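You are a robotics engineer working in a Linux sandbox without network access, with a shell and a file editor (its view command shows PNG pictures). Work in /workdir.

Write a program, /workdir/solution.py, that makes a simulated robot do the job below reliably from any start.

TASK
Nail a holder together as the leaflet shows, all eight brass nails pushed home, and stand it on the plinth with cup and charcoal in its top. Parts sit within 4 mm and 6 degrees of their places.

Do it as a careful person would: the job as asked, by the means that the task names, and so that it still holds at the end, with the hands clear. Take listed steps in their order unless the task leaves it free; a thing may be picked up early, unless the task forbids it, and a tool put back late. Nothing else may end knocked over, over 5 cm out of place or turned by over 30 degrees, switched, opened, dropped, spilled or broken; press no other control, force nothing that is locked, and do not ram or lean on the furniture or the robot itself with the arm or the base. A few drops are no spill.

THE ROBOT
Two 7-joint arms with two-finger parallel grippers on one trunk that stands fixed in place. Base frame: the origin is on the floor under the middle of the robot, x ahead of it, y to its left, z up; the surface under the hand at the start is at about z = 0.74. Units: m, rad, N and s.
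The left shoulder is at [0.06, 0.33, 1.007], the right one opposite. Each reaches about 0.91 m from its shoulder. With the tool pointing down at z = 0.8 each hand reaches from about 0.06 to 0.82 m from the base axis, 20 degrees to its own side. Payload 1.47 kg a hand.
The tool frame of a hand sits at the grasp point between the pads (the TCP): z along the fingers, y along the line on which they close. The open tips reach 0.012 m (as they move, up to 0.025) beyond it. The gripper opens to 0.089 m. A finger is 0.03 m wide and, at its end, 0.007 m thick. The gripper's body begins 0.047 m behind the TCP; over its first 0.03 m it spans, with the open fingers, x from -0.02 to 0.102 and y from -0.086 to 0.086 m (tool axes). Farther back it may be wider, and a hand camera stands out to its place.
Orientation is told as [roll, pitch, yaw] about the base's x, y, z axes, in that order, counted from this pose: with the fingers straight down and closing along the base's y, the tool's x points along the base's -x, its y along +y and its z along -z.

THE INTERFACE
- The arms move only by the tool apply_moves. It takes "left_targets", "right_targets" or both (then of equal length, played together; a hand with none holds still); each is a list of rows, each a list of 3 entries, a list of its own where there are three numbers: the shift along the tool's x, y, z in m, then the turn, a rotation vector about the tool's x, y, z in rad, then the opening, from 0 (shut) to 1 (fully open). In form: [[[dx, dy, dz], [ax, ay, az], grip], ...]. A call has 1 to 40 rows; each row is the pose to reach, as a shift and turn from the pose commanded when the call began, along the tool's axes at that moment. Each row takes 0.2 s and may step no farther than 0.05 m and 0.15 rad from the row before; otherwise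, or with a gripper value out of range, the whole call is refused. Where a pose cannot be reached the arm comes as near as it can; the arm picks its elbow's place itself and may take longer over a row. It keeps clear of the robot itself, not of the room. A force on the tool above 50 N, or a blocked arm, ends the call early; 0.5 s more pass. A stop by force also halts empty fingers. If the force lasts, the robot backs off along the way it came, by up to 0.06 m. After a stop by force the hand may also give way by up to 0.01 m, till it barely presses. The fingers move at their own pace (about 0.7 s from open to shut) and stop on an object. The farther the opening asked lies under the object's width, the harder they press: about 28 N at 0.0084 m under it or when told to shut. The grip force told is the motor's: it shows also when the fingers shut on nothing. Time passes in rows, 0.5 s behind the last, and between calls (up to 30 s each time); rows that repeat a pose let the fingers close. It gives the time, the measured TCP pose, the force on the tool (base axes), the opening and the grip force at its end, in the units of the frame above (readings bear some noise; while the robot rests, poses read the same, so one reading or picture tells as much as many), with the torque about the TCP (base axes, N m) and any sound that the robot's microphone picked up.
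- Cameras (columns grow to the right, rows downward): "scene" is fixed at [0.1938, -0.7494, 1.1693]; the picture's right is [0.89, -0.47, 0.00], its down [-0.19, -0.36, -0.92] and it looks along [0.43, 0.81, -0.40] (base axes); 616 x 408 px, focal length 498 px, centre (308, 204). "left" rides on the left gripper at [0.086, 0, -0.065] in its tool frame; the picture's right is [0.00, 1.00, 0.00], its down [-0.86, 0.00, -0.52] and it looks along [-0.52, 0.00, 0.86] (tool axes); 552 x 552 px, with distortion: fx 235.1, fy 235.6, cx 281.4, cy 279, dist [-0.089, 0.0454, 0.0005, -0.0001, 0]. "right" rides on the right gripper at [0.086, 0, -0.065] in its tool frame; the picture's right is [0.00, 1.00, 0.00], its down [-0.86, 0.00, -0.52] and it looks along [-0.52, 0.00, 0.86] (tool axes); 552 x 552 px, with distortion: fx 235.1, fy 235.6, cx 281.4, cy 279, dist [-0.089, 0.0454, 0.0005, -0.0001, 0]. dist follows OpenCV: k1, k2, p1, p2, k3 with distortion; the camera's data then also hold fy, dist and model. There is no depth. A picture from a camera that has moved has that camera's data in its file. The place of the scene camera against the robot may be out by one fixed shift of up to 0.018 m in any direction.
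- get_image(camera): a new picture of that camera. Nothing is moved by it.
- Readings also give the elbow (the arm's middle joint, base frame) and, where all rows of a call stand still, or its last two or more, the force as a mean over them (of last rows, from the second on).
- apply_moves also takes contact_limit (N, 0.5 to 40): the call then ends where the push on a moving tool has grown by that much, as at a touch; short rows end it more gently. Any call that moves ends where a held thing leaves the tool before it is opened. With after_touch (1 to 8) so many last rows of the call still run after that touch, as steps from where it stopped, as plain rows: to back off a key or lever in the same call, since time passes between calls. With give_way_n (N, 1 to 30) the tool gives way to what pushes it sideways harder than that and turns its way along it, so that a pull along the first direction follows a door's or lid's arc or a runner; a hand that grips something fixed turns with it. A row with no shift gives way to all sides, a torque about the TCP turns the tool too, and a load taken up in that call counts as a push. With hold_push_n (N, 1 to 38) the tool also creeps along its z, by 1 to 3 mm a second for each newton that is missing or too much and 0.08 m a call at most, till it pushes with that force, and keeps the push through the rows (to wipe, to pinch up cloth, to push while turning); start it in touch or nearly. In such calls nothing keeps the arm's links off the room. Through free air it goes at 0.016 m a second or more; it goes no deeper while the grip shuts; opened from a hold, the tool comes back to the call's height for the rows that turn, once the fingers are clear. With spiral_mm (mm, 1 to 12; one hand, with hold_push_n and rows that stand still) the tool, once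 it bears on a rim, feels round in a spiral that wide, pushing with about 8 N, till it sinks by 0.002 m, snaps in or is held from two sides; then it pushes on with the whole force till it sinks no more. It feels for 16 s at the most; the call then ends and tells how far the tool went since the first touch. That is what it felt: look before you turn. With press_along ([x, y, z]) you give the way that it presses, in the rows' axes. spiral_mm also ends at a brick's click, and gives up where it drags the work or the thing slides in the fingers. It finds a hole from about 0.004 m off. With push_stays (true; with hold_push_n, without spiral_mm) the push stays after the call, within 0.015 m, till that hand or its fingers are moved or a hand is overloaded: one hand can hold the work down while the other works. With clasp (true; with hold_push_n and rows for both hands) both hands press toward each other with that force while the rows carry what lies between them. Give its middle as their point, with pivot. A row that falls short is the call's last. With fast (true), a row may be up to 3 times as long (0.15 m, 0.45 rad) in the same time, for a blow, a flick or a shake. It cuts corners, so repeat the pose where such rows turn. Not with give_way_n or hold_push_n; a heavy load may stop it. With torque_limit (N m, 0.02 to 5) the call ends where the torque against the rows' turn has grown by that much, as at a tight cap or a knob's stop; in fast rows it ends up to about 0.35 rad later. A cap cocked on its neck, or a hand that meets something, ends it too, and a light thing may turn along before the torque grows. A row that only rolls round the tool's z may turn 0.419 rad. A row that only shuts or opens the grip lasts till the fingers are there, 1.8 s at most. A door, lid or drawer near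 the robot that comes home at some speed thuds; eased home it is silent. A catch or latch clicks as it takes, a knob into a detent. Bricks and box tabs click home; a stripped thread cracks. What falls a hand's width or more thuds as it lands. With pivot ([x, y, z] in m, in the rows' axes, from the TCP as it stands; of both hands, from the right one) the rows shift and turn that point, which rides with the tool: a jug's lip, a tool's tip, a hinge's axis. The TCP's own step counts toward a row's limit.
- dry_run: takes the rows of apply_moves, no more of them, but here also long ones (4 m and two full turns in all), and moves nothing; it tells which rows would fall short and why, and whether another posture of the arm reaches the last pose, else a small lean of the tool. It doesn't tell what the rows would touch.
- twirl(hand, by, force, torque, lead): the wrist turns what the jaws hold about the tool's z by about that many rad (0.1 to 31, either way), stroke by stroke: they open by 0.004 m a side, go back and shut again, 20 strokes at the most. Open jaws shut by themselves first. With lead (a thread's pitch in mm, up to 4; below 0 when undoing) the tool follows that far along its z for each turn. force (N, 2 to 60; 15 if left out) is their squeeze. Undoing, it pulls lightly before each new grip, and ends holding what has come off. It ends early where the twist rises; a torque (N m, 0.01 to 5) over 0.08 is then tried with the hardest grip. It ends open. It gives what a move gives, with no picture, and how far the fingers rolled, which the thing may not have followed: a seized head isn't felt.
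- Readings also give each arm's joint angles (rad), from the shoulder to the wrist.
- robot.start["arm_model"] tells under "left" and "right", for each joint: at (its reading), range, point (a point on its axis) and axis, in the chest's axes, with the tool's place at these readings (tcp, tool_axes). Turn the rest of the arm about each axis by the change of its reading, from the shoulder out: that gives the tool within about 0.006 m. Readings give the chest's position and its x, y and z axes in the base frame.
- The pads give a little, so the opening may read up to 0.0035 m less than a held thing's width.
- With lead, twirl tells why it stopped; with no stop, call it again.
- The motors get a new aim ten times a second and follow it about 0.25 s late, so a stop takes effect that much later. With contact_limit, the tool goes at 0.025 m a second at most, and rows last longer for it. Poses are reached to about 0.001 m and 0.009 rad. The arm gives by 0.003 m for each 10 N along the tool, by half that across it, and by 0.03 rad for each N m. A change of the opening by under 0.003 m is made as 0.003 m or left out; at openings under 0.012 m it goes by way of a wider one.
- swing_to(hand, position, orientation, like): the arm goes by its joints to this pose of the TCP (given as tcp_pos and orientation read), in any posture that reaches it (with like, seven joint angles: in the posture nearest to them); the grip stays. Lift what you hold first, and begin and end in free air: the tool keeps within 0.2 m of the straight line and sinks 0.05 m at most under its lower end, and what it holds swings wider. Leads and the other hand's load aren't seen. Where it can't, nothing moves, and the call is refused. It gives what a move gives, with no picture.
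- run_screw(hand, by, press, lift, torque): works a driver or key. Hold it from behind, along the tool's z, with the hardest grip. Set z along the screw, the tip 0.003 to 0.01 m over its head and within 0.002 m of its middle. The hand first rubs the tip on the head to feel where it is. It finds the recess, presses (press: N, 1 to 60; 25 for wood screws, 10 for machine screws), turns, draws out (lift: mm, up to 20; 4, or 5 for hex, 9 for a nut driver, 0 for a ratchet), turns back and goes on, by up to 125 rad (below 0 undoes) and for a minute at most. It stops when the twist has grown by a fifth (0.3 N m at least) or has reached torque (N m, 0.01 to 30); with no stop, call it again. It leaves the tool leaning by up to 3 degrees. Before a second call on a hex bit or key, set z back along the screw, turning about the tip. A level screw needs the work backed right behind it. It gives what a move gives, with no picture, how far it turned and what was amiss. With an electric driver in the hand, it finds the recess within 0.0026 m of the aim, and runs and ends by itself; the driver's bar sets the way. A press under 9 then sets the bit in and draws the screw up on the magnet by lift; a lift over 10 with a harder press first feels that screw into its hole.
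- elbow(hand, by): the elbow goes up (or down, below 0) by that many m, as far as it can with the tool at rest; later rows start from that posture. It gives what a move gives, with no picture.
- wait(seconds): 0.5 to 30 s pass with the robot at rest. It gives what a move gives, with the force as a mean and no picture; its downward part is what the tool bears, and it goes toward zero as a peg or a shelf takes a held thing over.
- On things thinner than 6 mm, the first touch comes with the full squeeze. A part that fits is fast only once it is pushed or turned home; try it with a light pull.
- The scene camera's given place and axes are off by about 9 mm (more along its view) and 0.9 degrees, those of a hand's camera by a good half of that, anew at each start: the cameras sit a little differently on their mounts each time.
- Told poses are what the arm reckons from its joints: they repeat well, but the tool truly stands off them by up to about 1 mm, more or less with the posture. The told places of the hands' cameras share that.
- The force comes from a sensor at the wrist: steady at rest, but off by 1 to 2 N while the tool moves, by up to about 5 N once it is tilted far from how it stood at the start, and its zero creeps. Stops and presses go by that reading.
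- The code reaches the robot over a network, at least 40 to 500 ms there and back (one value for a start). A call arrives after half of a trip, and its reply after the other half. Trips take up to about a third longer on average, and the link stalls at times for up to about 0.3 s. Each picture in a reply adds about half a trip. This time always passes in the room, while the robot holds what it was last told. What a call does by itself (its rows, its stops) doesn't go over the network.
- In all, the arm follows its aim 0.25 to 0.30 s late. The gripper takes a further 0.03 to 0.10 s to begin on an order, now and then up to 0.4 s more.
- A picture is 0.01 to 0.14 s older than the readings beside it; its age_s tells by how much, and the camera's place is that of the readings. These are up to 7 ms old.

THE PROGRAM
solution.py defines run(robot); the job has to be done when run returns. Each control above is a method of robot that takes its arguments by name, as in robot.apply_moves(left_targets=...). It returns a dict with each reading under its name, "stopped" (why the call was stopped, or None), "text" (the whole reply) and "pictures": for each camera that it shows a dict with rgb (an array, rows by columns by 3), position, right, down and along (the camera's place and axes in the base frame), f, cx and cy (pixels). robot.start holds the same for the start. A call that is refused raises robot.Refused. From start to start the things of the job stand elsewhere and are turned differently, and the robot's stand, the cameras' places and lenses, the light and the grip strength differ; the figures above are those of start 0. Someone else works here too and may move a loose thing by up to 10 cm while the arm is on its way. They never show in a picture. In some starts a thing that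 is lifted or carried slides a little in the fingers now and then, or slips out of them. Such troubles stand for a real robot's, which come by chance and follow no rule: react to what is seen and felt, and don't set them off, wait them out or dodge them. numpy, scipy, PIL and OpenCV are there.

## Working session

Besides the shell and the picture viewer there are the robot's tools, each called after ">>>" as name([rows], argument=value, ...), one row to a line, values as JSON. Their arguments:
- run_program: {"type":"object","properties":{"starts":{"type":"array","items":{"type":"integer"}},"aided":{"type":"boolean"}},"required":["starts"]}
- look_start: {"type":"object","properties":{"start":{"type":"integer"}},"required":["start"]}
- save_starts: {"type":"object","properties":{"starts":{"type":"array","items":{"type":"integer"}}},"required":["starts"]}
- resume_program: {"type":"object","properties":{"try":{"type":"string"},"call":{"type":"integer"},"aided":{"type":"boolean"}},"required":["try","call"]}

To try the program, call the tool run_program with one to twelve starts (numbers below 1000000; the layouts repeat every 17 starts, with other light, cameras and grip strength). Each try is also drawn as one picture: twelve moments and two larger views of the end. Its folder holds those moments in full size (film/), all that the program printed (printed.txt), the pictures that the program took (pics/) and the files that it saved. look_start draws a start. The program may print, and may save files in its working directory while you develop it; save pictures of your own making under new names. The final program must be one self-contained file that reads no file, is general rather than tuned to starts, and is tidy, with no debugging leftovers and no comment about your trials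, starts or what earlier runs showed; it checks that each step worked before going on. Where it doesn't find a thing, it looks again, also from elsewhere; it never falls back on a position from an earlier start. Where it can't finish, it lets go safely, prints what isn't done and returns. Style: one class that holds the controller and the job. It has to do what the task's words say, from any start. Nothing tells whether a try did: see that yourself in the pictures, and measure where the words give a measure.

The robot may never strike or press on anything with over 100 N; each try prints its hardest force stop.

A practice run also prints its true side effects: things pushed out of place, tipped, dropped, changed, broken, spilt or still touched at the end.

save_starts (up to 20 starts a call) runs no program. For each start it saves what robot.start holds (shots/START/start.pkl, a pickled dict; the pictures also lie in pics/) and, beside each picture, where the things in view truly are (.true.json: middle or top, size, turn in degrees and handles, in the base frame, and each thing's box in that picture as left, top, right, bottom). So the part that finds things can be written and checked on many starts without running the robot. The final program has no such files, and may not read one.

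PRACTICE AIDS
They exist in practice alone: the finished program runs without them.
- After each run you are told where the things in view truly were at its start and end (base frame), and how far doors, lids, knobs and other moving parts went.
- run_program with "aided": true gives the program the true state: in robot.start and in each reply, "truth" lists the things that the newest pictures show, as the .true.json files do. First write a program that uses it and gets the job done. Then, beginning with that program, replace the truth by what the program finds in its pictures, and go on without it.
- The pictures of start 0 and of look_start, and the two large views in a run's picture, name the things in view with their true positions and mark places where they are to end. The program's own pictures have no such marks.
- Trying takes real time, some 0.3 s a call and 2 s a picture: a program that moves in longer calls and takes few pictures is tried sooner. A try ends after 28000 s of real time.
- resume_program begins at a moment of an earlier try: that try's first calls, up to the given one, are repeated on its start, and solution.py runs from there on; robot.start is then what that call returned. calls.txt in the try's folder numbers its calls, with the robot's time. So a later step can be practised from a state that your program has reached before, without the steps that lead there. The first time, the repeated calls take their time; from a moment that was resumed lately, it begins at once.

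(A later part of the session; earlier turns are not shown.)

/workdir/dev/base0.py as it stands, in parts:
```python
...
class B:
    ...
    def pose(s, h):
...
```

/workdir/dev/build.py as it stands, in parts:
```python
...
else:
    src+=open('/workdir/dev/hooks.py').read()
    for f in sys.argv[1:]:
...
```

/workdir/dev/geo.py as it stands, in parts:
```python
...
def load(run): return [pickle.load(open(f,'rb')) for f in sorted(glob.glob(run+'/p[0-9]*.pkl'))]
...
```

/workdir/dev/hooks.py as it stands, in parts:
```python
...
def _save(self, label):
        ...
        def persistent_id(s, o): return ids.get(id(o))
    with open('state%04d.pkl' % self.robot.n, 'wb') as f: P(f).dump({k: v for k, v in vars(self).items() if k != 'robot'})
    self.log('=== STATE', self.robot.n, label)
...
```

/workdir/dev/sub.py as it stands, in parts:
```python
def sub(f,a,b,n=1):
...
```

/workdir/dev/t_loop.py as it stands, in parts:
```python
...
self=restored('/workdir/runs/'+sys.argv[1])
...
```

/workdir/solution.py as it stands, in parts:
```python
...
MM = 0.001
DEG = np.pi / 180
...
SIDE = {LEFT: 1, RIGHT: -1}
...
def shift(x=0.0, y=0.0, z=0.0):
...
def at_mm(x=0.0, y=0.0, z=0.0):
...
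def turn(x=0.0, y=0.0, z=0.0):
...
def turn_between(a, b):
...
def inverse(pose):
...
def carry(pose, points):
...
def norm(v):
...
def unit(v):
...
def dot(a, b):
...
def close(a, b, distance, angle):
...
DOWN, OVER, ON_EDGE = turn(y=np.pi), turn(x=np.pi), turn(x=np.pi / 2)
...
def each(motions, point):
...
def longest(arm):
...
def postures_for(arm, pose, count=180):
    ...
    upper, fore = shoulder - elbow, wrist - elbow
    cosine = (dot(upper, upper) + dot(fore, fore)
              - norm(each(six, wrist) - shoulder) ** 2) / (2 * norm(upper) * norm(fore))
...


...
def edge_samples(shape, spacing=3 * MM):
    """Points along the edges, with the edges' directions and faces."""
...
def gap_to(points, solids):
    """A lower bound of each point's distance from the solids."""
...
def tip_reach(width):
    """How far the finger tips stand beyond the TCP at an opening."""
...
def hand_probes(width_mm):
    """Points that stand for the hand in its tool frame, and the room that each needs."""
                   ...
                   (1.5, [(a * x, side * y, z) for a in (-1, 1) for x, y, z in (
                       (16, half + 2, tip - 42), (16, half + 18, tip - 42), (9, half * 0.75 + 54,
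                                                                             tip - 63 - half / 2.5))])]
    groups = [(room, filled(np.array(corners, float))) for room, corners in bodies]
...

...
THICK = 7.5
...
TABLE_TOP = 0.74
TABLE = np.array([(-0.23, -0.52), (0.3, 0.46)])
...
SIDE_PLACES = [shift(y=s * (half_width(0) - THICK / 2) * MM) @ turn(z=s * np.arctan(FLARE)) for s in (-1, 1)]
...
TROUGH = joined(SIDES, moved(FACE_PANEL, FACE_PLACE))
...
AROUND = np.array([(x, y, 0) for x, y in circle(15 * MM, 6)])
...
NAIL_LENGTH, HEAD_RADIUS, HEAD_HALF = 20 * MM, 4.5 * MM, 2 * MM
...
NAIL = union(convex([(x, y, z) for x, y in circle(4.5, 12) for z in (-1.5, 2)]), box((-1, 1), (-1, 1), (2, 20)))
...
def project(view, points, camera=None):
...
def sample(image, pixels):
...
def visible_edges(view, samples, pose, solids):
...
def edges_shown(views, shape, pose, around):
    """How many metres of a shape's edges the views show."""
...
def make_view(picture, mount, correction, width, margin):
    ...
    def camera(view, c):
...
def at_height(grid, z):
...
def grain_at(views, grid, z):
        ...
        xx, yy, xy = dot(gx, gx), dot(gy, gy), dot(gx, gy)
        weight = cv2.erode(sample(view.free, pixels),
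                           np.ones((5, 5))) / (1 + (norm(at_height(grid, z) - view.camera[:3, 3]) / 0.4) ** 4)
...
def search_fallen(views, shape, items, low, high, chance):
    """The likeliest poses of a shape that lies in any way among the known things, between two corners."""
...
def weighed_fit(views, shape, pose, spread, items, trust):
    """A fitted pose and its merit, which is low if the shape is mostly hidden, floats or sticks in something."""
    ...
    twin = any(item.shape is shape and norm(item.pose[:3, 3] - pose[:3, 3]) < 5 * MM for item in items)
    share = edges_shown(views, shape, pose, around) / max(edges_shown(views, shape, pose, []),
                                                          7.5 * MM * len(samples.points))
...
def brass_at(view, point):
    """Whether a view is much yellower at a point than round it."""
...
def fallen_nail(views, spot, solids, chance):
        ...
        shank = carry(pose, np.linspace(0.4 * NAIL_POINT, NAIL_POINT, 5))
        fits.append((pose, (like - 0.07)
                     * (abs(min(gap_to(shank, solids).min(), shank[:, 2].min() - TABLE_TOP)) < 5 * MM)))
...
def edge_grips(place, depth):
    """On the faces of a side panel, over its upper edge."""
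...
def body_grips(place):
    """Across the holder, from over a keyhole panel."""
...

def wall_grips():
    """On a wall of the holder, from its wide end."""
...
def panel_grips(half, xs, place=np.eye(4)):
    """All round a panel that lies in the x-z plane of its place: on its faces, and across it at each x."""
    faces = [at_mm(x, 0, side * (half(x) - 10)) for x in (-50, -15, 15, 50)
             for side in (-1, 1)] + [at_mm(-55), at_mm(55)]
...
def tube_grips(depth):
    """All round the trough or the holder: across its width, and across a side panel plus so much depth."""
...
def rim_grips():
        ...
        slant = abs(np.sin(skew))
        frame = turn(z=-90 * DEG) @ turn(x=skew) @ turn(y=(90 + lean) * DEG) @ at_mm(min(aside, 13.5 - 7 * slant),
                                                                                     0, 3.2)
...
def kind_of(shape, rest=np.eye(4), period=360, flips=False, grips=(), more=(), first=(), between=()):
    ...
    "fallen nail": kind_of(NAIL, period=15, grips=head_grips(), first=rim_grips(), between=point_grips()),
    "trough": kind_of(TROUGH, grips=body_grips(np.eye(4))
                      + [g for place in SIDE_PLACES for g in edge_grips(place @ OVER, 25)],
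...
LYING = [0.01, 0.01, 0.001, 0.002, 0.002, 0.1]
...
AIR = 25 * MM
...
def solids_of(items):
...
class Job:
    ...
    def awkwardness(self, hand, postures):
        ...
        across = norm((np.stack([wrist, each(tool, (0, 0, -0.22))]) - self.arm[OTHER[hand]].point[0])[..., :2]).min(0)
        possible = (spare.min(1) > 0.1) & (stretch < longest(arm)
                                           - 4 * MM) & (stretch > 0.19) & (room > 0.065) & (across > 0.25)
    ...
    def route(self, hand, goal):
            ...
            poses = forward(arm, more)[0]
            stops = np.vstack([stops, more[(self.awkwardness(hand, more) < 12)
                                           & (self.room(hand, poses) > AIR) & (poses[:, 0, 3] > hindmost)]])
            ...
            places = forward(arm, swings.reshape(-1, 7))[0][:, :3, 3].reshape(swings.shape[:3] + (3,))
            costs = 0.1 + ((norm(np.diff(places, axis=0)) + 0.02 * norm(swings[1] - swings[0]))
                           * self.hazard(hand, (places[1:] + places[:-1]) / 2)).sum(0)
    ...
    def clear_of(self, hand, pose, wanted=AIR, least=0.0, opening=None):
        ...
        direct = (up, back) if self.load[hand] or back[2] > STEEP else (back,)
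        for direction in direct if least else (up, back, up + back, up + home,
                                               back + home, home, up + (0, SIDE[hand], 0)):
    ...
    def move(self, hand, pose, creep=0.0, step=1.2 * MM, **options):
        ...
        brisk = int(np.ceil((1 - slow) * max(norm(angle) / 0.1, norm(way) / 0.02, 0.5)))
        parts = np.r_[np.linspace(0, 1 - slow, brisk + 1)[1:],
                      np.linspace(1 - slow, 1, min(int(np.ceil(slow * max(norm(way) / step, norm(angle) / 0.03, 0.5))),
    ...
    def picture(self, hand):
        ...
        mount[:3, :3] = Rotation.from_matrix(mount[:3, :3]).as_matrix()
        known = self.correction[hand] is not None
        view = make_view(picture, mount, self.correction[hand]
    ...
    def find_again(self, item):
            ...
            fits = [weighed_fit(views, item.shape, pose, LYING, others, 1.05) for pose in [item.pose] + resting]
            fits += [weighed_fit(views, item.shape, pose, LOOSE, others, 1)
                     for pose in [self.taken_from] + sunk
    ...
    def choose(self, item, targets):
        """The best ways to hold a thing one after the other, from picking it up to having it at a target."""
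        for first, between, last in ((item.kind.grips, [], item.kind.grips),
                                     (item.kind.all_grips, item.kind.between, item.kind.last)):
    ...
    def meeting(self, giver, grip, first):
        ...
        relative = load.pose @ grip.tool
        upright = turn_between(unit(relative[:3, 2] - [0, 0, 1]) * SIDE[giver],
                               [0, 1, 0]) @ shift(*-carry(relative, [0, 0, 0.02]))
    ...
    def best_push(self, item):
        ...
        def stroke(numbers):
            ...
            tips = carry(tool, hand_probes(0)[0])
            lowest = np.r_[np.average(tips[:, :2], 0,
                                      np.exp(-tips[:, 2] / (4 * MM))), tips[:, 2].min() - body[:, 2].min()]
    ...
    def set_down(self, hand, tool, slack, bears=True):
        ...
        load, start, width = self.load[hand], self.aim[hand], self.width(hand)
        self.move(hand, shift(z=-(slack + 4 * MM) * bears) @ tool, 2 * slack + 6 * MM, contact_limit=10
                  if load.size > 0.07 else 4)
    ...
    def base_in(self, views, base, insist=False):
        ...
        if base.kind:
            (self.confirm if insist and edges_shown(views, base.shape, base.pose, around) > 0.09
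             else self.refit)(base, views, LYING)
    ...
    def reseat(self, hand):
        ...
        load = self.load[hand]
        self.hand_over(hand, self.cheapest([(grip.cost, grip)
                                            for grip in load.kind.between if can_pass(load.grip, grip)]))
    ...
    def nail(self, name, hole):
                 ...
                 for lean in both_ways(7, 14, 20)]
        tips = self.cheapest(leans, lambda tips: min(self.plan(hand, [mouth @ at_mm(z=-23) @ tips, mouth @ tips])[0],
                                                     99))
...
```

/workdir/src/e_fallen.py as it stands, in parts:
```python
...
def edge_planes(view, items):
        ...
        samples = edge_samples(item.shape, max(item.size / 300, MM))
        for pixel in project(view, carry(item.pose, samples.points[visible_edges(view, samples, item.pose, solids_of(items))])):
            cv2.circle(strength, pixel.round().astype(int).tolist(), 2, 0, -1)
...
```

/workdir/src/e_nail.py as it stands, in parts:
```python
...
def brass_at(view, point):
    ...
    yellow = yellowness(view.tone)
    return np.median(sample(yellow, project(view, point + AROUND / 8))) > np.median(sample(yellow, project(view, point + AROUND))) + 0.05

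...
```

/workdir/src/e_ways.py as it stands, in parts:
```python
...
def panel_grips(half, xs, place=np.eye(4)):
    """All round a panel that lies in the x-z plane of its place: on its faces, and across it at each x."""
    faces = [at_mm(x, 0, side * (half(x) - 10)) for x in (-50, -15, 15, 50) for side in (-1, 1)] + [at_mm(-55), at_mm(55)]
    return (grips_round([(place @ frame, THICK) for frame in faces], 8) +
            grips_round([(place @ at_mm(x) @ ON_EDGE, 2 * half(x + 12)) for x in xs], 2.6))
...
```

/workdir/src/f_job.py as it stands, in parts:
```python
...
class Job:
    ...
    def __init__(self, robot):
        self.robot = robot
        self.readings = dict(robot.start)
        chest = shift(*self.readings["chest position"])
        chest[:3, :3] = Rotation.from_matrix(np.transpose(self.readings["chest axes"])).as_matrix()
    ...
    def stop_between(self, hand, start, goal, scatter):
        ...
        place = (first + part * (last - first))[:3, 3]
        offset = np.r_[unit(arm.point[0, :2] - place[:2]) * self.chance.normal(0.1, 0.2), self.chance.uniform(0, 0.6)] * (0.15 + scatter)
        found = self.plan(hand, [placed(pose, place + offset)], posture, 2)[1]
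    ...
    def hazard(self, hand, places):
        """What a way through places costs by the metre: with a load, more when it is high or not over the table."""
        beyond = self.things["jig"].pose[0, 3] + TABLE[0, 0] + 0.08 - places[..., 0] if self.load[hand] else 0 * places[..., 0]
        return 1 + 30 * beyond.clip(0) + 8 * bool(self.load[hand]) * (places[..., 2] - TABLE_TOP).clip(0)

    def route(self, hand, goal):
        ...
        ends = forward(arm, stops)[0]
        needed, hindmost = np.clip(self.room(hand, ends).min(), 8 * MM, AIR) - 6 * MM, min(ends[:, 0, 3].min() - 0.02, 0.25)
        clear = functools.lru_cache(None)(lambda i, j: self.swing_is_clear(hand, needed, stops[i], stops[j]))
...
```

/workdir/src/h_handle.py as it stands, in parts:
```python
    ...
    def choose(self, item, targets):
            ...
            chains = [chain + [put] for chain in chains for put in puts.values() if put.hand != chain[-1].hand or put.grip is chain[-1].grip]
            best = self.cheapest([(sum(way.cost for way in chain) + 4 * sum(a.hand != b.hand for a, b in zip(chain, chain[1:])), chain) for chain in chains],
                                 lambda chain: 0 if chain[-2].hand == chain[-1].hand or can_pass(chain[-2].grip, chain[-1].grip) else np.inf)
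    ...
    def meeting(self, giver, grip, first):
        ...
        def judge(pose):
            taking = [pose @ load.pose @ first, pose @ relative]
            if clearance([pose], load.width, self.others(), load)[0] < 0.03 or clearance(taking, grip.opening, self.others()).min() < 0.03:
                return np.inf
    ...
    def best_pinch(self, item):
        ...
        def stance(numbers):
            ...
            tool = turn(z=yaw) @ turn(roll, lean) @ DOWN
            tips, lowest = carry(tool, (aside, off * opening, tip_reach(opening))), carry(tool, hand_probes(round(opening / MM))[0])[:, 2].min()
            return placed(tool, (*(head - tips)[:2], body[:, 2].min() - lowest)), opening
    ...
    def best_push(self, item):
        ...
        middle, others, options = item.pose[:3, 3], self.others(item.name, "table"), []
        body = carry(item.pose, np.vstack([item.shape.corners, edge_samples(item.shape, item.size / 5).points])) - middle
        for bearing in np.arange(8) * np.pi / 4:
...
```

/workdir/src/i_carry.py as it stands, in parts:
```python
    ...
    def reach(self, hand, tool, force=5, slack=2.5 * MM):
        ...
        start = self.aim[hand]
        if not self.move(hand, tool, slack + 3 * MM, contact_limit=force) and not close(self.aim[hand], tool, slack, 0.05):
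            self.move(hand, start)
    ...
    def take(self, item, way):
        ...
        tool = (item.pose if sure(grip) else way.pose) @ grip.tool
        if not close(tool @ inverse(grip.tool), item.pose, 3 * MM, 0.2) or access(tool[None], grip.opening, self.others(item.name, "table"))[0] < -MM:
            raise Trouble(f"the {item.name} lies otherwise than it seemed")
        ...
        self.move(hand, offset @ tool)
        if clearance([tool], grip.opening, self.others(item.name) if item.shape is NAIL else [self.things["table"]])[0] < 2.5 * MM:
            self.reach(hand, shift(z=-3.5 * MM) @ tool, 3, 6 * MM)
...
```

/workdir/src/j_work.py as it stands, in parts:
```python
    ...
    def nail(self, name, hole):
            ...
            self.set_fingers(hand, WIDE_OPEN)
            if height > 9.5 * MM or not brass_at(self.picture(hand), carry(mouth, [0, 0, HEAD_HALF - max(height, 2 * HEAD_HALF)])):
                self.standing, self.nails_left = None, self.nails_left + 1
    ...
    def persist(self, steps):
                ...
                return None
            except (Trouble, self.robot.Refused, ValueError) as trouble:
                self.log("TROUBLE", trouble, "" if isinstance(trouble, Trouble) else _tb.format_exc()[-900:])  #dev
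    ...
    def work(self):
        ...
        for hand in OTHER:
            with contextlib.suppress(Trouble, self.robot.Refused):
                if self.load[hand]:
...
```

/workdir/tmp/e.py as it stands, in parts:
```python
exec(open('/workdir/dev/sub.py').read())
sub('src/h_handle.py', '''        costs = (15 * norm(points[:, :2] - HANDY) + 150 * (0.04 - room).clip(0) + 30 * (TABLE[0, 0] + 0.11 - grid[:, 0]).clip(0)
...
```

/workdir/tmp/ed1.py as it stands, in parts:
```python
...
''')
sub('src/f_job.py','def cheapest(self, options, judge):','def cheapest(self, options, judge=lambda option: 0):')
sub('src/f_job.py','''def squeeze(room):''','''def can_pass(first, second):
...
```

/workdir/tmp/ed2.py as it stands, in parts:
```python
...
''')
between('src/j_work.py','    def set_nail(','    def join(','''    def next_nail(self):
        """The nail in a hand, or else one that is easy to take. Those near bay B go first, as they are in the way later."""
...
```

```bash
cd /workdir && python3 - <<'E'
import glob
def line(start,new,count=1):
    """replace the line(s) beginning (after indentation) with start"""
    n=0
    for f in glob.glob('src/*.py'):
        L=open(f).read().split('\n')
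        for i,l in enumerate(L):
            if l.strip().startswith(start):
                ind=l[:len(l)-len(l.lstrip())]
                L[i:i+count]=[ind+x if x else x for x in new.split('\n')]; n+=1; open(f,'w').write('\n'.join(L)); break
    assert n==1,(n,start)
line('cosine = (dot(upper, upper)','''stretch = norm(each(six, wrist) - shoulder)
cosine = (dot(upper, upper) + dot(fore, fore) - stretch ** 2) / (2 * norm(upper) * norm(fore))''')
line('(16, half + 2, tip - 42), (16, half + 18','''(16, half + 2, tip - 42), (16, half + 18, tip - 42),
(9, half * 0.75 + 54, tip - 63 - half / 2.5))])]''')
line('weight = cv2.erode(sample(view.free','''distance = norm(at_height(grid, z) - view.camera[:3, 3])
weight = cv2.erode(sample(view.free, pixels), np.ones((5, 5))) / (1 + (distance / 0.4) ** 4)''')
line('for pixel in project(view, carry(item.pose, samples.points[visible','''shown = samples.points[visible_edges(view, samples, item.pose, solids_of(items))]
for pixel in project(view, carry(item.pose, shown)):''')
line('share = edges_shown(views, shape, pose, around) / max(','''most = max(edges_shown(views, shape, pose, []), 7.5 * MM * len(samples.points))
share = edges_shown(views, shape, pose, around) / most''')
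line('return np.median(sample(yellow, project(view, point + AROUND / 8)))','''inner, outer = (np.median(sample(yellow, project(view, point + ring))) for ring in (AROUND / 8, AROUND))
return inner > outer + 0.05'''.replace('ring','offsets'))
line('fits.append((pose, (like - 0.07)','''lowest = min(gap_to(shank, solids).min(), shank[:, 2].min() - TABLE_TOP)
fits.append((pose, (like - 0.07) * (abs(lowest) < 5 * MM)))''')
line('faces = [at_mm(x, 0, side * (half(x) - 10))','''faces = [at_mm(x, 0, side * (half(x) - 10)) for x in (-50, -15, 15, 50) for side in (-1, 1)]
faces += [at_mm(-55), at_mm(55)]''')
line('frame = turn(z=-90 * DEG) @ turn(x=skew)','''corner = at_mm(min(aside, 13.5 - 7 * slant), 0, 3.2)
frame = turn(z=-90 * DEG) @ turn(x=skew) @ turn(y=(90 + lean) * DEG) @ corner''')
line('"trough": kind_of(TROUGH','''"trough": kind_of(TROUGH, grips=trough_grips(), more=tube_grips(THICK)),''',2)
line('def wall_grips():','''def trough_grips():
    return body_grips(np.eye(4)) + [grip for place in SIDE_PLACES for grip in edge_grips(place @ OVER, 25)]


def wall_grips():''')
line('possible = (spare.min(1) > 0.1)','''possible = ((spare.min(1) > 0.1) & (stretch < longest(arm) - 4 * MM) & (stretch > 0.19)
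            & (room > 0.065) & (across > 0.25))''')
line('offset = np.r_[unit(arm.point[0, :2] - place[:2])','''home = unit(arm.point[0, :2] - place[:2])
offset = np.r_[home * self.chance.normal(0.1, 0.2), self.chance.uniform(0, 0.6)] * (0.15 + scatter)''')
line('beyond = self.things["jig"].pose[0, 3] + TABLE[0, 0]','''beyond = self.things["jig"].pose[0, 3] + TABLE[0, 0] + 0.08 - places[..., 0]
return 1 + bool(self.load[hand]) * (30 * beyond.clip(0) + 8 * (places[..., 2] - TABLE_TOP).clip(0))'''.replace('''beyond = self''','''if not self.load[hand]:
    return 1
beyond = self''').replace('bool(self.load[hand]) * (30 * beyond.clip(0) + 8 * (places[..., 2] - TABLE_TOP).clip(0))','30 * beyond.clip(0) + 8 * (places[..., 2] - TABLE_TOP).clip(0)'),2)
line('needed, hindmost = np.clip(','''needed = np.clip(self.room(hand, ends).min(), 8 * MM, AIR) - 6 * MM
hindmost = min(ends[:, 0, 3].min() - 0.02, 0.25)''')
line('stops = np.vstack([stops, more[(self.awkwardness','''good = (self.awkwardness(hand, more) < 12) & (self.room(hand, poses) > AIR) & (poses[:, 0, 3] > hindmost)
stops = np.vstack([stops, more[good]])''')
line('costs = 0.1 + ((norm(np.diff(places','''lengths = norm(np.diff(places, axis=0)) + 0.02 * norm(swings[1] - swings[0])
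costs = 0.1 + (lengths * self.hazard(hand, (places[1:] + places[:-1]) / 2)).sum(0)''')
line('for direction in direct if least else (up, back','''any_way = up, back, up + back, up + home, back + home, home, up + (0, SIDE[hand], 0)
for direction in direct if least else any_way:''')
line('parts = np.r_[np.linspace(0, 1 - slow, brisk + 1)[1:],','''gentle = min(int(np.ceil(slow * max(norm(way) / step, norm(angle) / 0.03, 0.5))), 40 - brisk)
parts = np.r_[np.linspace(0, 1 - slow, brisk + 1)[1:], np.linspace(1 - slow, 1, gentle + 1)[1:]]''',2)
line('known = self.correction[hand] is not None','''correction, margin = (np.eye(4), 8 * MM) if self.correction[hand] is None else (self.correction[hand], 2.5 * MM)
view = make_view(picture, mount, correction, self.width(hand), margin)''',2)
line('fits += [weighed_fit(views, item.shape, pose, LOOSE, others, 1)','''fallen = [self.taken_from] + sunk + search_fallen(views, item.shape, others, low, high, self.chance)
fits += [weighed_fit(views, item.shape, pose, LOOSE, others, 1) for pose in fallen]''',2)
line('best = self.cheapest([(sum(way.cost for way in chain) + 4 *','''best = self.cheapest([(cost(chain), chain) for chain in chains], judge)''',2)
line('for first, between, last in ((item.kind.grips, [], item.kind.grips)','''def cost(chain):
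    return sum(way.cost for way in chain) + 4 * sum(a.hand != b.hand for a, b in zip(chain, chain[1:]))

def judge(chain):
    return 0 if chain[-2].hand == chain[-1].hand or can_pass(chain[-2].grip, chain[-1].grip) else np.inf

kind = item.kind
for first, between, last in ((kind.grips, [], kind.grips), (kind.all_grips, kind.between, kind.last)):''')
line('upright = turn_between(unit(relative[:3, 2]','''facing = unit(relative[:3, 2] - [0, 0, 1]) * SIDE[giver]
upright = turn_between(facing, [0, 1, 0]) @ shift(*-carry(relative, [0, 0, 0.02]))''')
line('tips, lowest = carry(tool, (aside, off * opening','''tips = carry(tool, (aside, off * opening, tip_reach(opening)))
lowest = carry(tool, hand_probes(round(opening / MM))[0])[:, 2].min()''')
line('lowest = np.r_[np.average(tips[:, :2]','''weights = np.exp(-tips[:, 2] / (4 * MM))
lowest = np.r_[np.average(tips[:, :2], 0, weights), tips[:, 2].min() - body[:, 2].min()]''')
line('body = carry(item.pose, np.vstack([item.shape.corners, edge_samples(item.shape, item.size / 5)','''outline = np.vstack([item.shape.corners, edge_samples(item.shape, item.size / 5).points])
body = carry(item.pose, outline) - middle''')
line('if clearance([tool], grip.opening, self.others(item.name) if item.shape is NAIL','''ground = self.others(item.name) if item.shape is NAIL else [self.things["table"]]
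if clearance([tool], grip.opening, ground)[0] < 2.5 * MM:''')
line('self.move(hand, shift(z=-(slack + 4 * MM) * bears) @ tool','''deepest = shift(z=-(slack + 4 * MM) * bears) @ tool
self.move(hand, deepest, 2 * slack + 6 * MM, contact_limit=10 if load.size > 0.07 else 4)''')
line('(self.confirm if insist and edges_shown(','''insist = insist and edges_shown(views, base.shape, base.pose, around) > 0.09
(self.confirm if insist else self.refit)(base, views, LYING)''')
line('self.hand_over(hand, self.cheapest([(grip.cost, grip)','''grips = [(grip.cost, grip) for grip in load.kind.between if can_pass(load.grip, grip)]
self.hand_over(hand, self.cheapest(grips))''')
line('tips = self.cheapest(leans, lambda tips','''stroke = np.array([mouth @ at_mm(z=-23), mouth])
tips = self.cheapest(leans, lambda tips: min(self.plan(hand, stroke @ tips)[0], 99))''')
line('if height > 9.5 * MM or not brass_at(','''head = carry(mouth, [0, 0, HEAD_HALF - max(height, 2 * HEAD_HALF)])
if height > 9.5 * MM or not brass_at(self.picture(hand), head):''')
line('if not self.move(hand, tool, slack + 3 * MM, contact_limit=force) and','''arrived = self.move(hand, tool, slack + 3 * MM, contact_limit=force)
if not arrived and not close(self.aim[hand], tool, slack, 0.05):''')
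line('if not close(tool @ inverse(grip.tool), item.pose, 3 * MM, 0.2) or','''room = access(tool[None], grip.opening, self.others(item.name, "table"))[0]
if room < -MM or not close(tool @ inverse(grip.tool), item.pose, 3 * MM, 0.2):''')
line('if clearance([pose], load.width, self.others(), load)[0] < 0.03 or','''rooms = clearance([pose], load.width, self.others(), load), clearance(taking, grip.opening, self.others())
if np.concatenate(rooms).min() < 0.03:''')
E
python3 dev/build.py final; awk 'length>120' solution.py | wc -l; grep -n "#dev\|print(\|open(" solution.py; grep -n "^#\|^    #\|^        #" solution.py
```

```text
built 2358
unused: []
unknown attrs: []
0
2345:                print(f"Stopped because {trouble}. Not done:", "; ".join(name for name, *_ in steps[number:] if name))
2348:            print("The holder is nailed together and stands on the plinth with cup and charcoal.")
23:# Poses are 4 x 4 matrices.
98:# Arm kinematics, from the model that the robot tells.
177:# Shapes: corners, edges with the normals of their two faces, and convex solids as rows of planes.
331:# The things, in mm. Panels, holder and bays have x toward the wide end, y across and z up as they lie in the jig.
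441:# The table top round the jig, which is screwed to it, and what borders on it: the wall and the next bench.
448:# Places: of the panels and the cup in the holder, of the holder in the bays and on the plinth, of the charcoal.
459:# How the loose things rest, above the table top.
464:# The hands.
471:# A nail as balls (x, y, z, radius), with its origin in the middle of the head and z toward the point.
485:# Pictures. A view holds a picture, its lens, the poses of tool and camera, and the solids of the other hand.
736:# Fallen things in pictures. They may lie in any way, so their edges are first found in space.
843:# Nails in pictures.
1009:# Ways to hold the things. A grip has the tool's pose in the thing's frame, the width held with its play,
1010:# the openings to come and to leave with, and how far above its place the fingers keep the thing.
1144:# How far a fit may move a pose along and about the base axes, or for a held thing the tool's axes.
1154:# The first looks over the table: hand, place from the jig's middle, distance and yaw.
1257:    # Readings
1273:    # What is where
1302:    # Planning
1421:    # Moving
1521:    # Seeing
1580:    # Finding
1718:    # Choosing hands and grips
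1902:    # Taking, passing and putting
2163:    # Nailing
2195:        # A look tells how the nail leans, a touch on the panel how far it stands out, another look where the hole is.
2221:        # Neither a lean toward the camera nor the hole in the side panel shows, so these are felt for.
2279:    # The job
```

```bash
cd /workdir && python3 - <<'E'
exec(open('/workdir/dev/sub.py').read())
sub('src/f_job.py','''        self.robot = robot
''','''        self.robot = robot
        self.mishaps = Trouble, robot.Refused, ValueError, LookupError
''')
sub('src/j_work.py','except (Trouble, self.robot.Refused, ValueError) as trouble','except self.mishaps as trouble')
sub('src/j_work.py','contextlib.suppress(Trouble, self.robot.Refused)','contextlib.suppress(*self.mishaps)',0)
sub('dev/hooks.py',"if k != 'robot'","if k not in ('robot', 'mishaps')")
E
python3 dev/build.py dev/x_all.py; df -h /workdir | tail -1; du -sh runs
```

```text
built 2360
unused: []
unknown attrs: []
/dev/vda        252G  8.5G   73G  11% /
7.0G	runs
```

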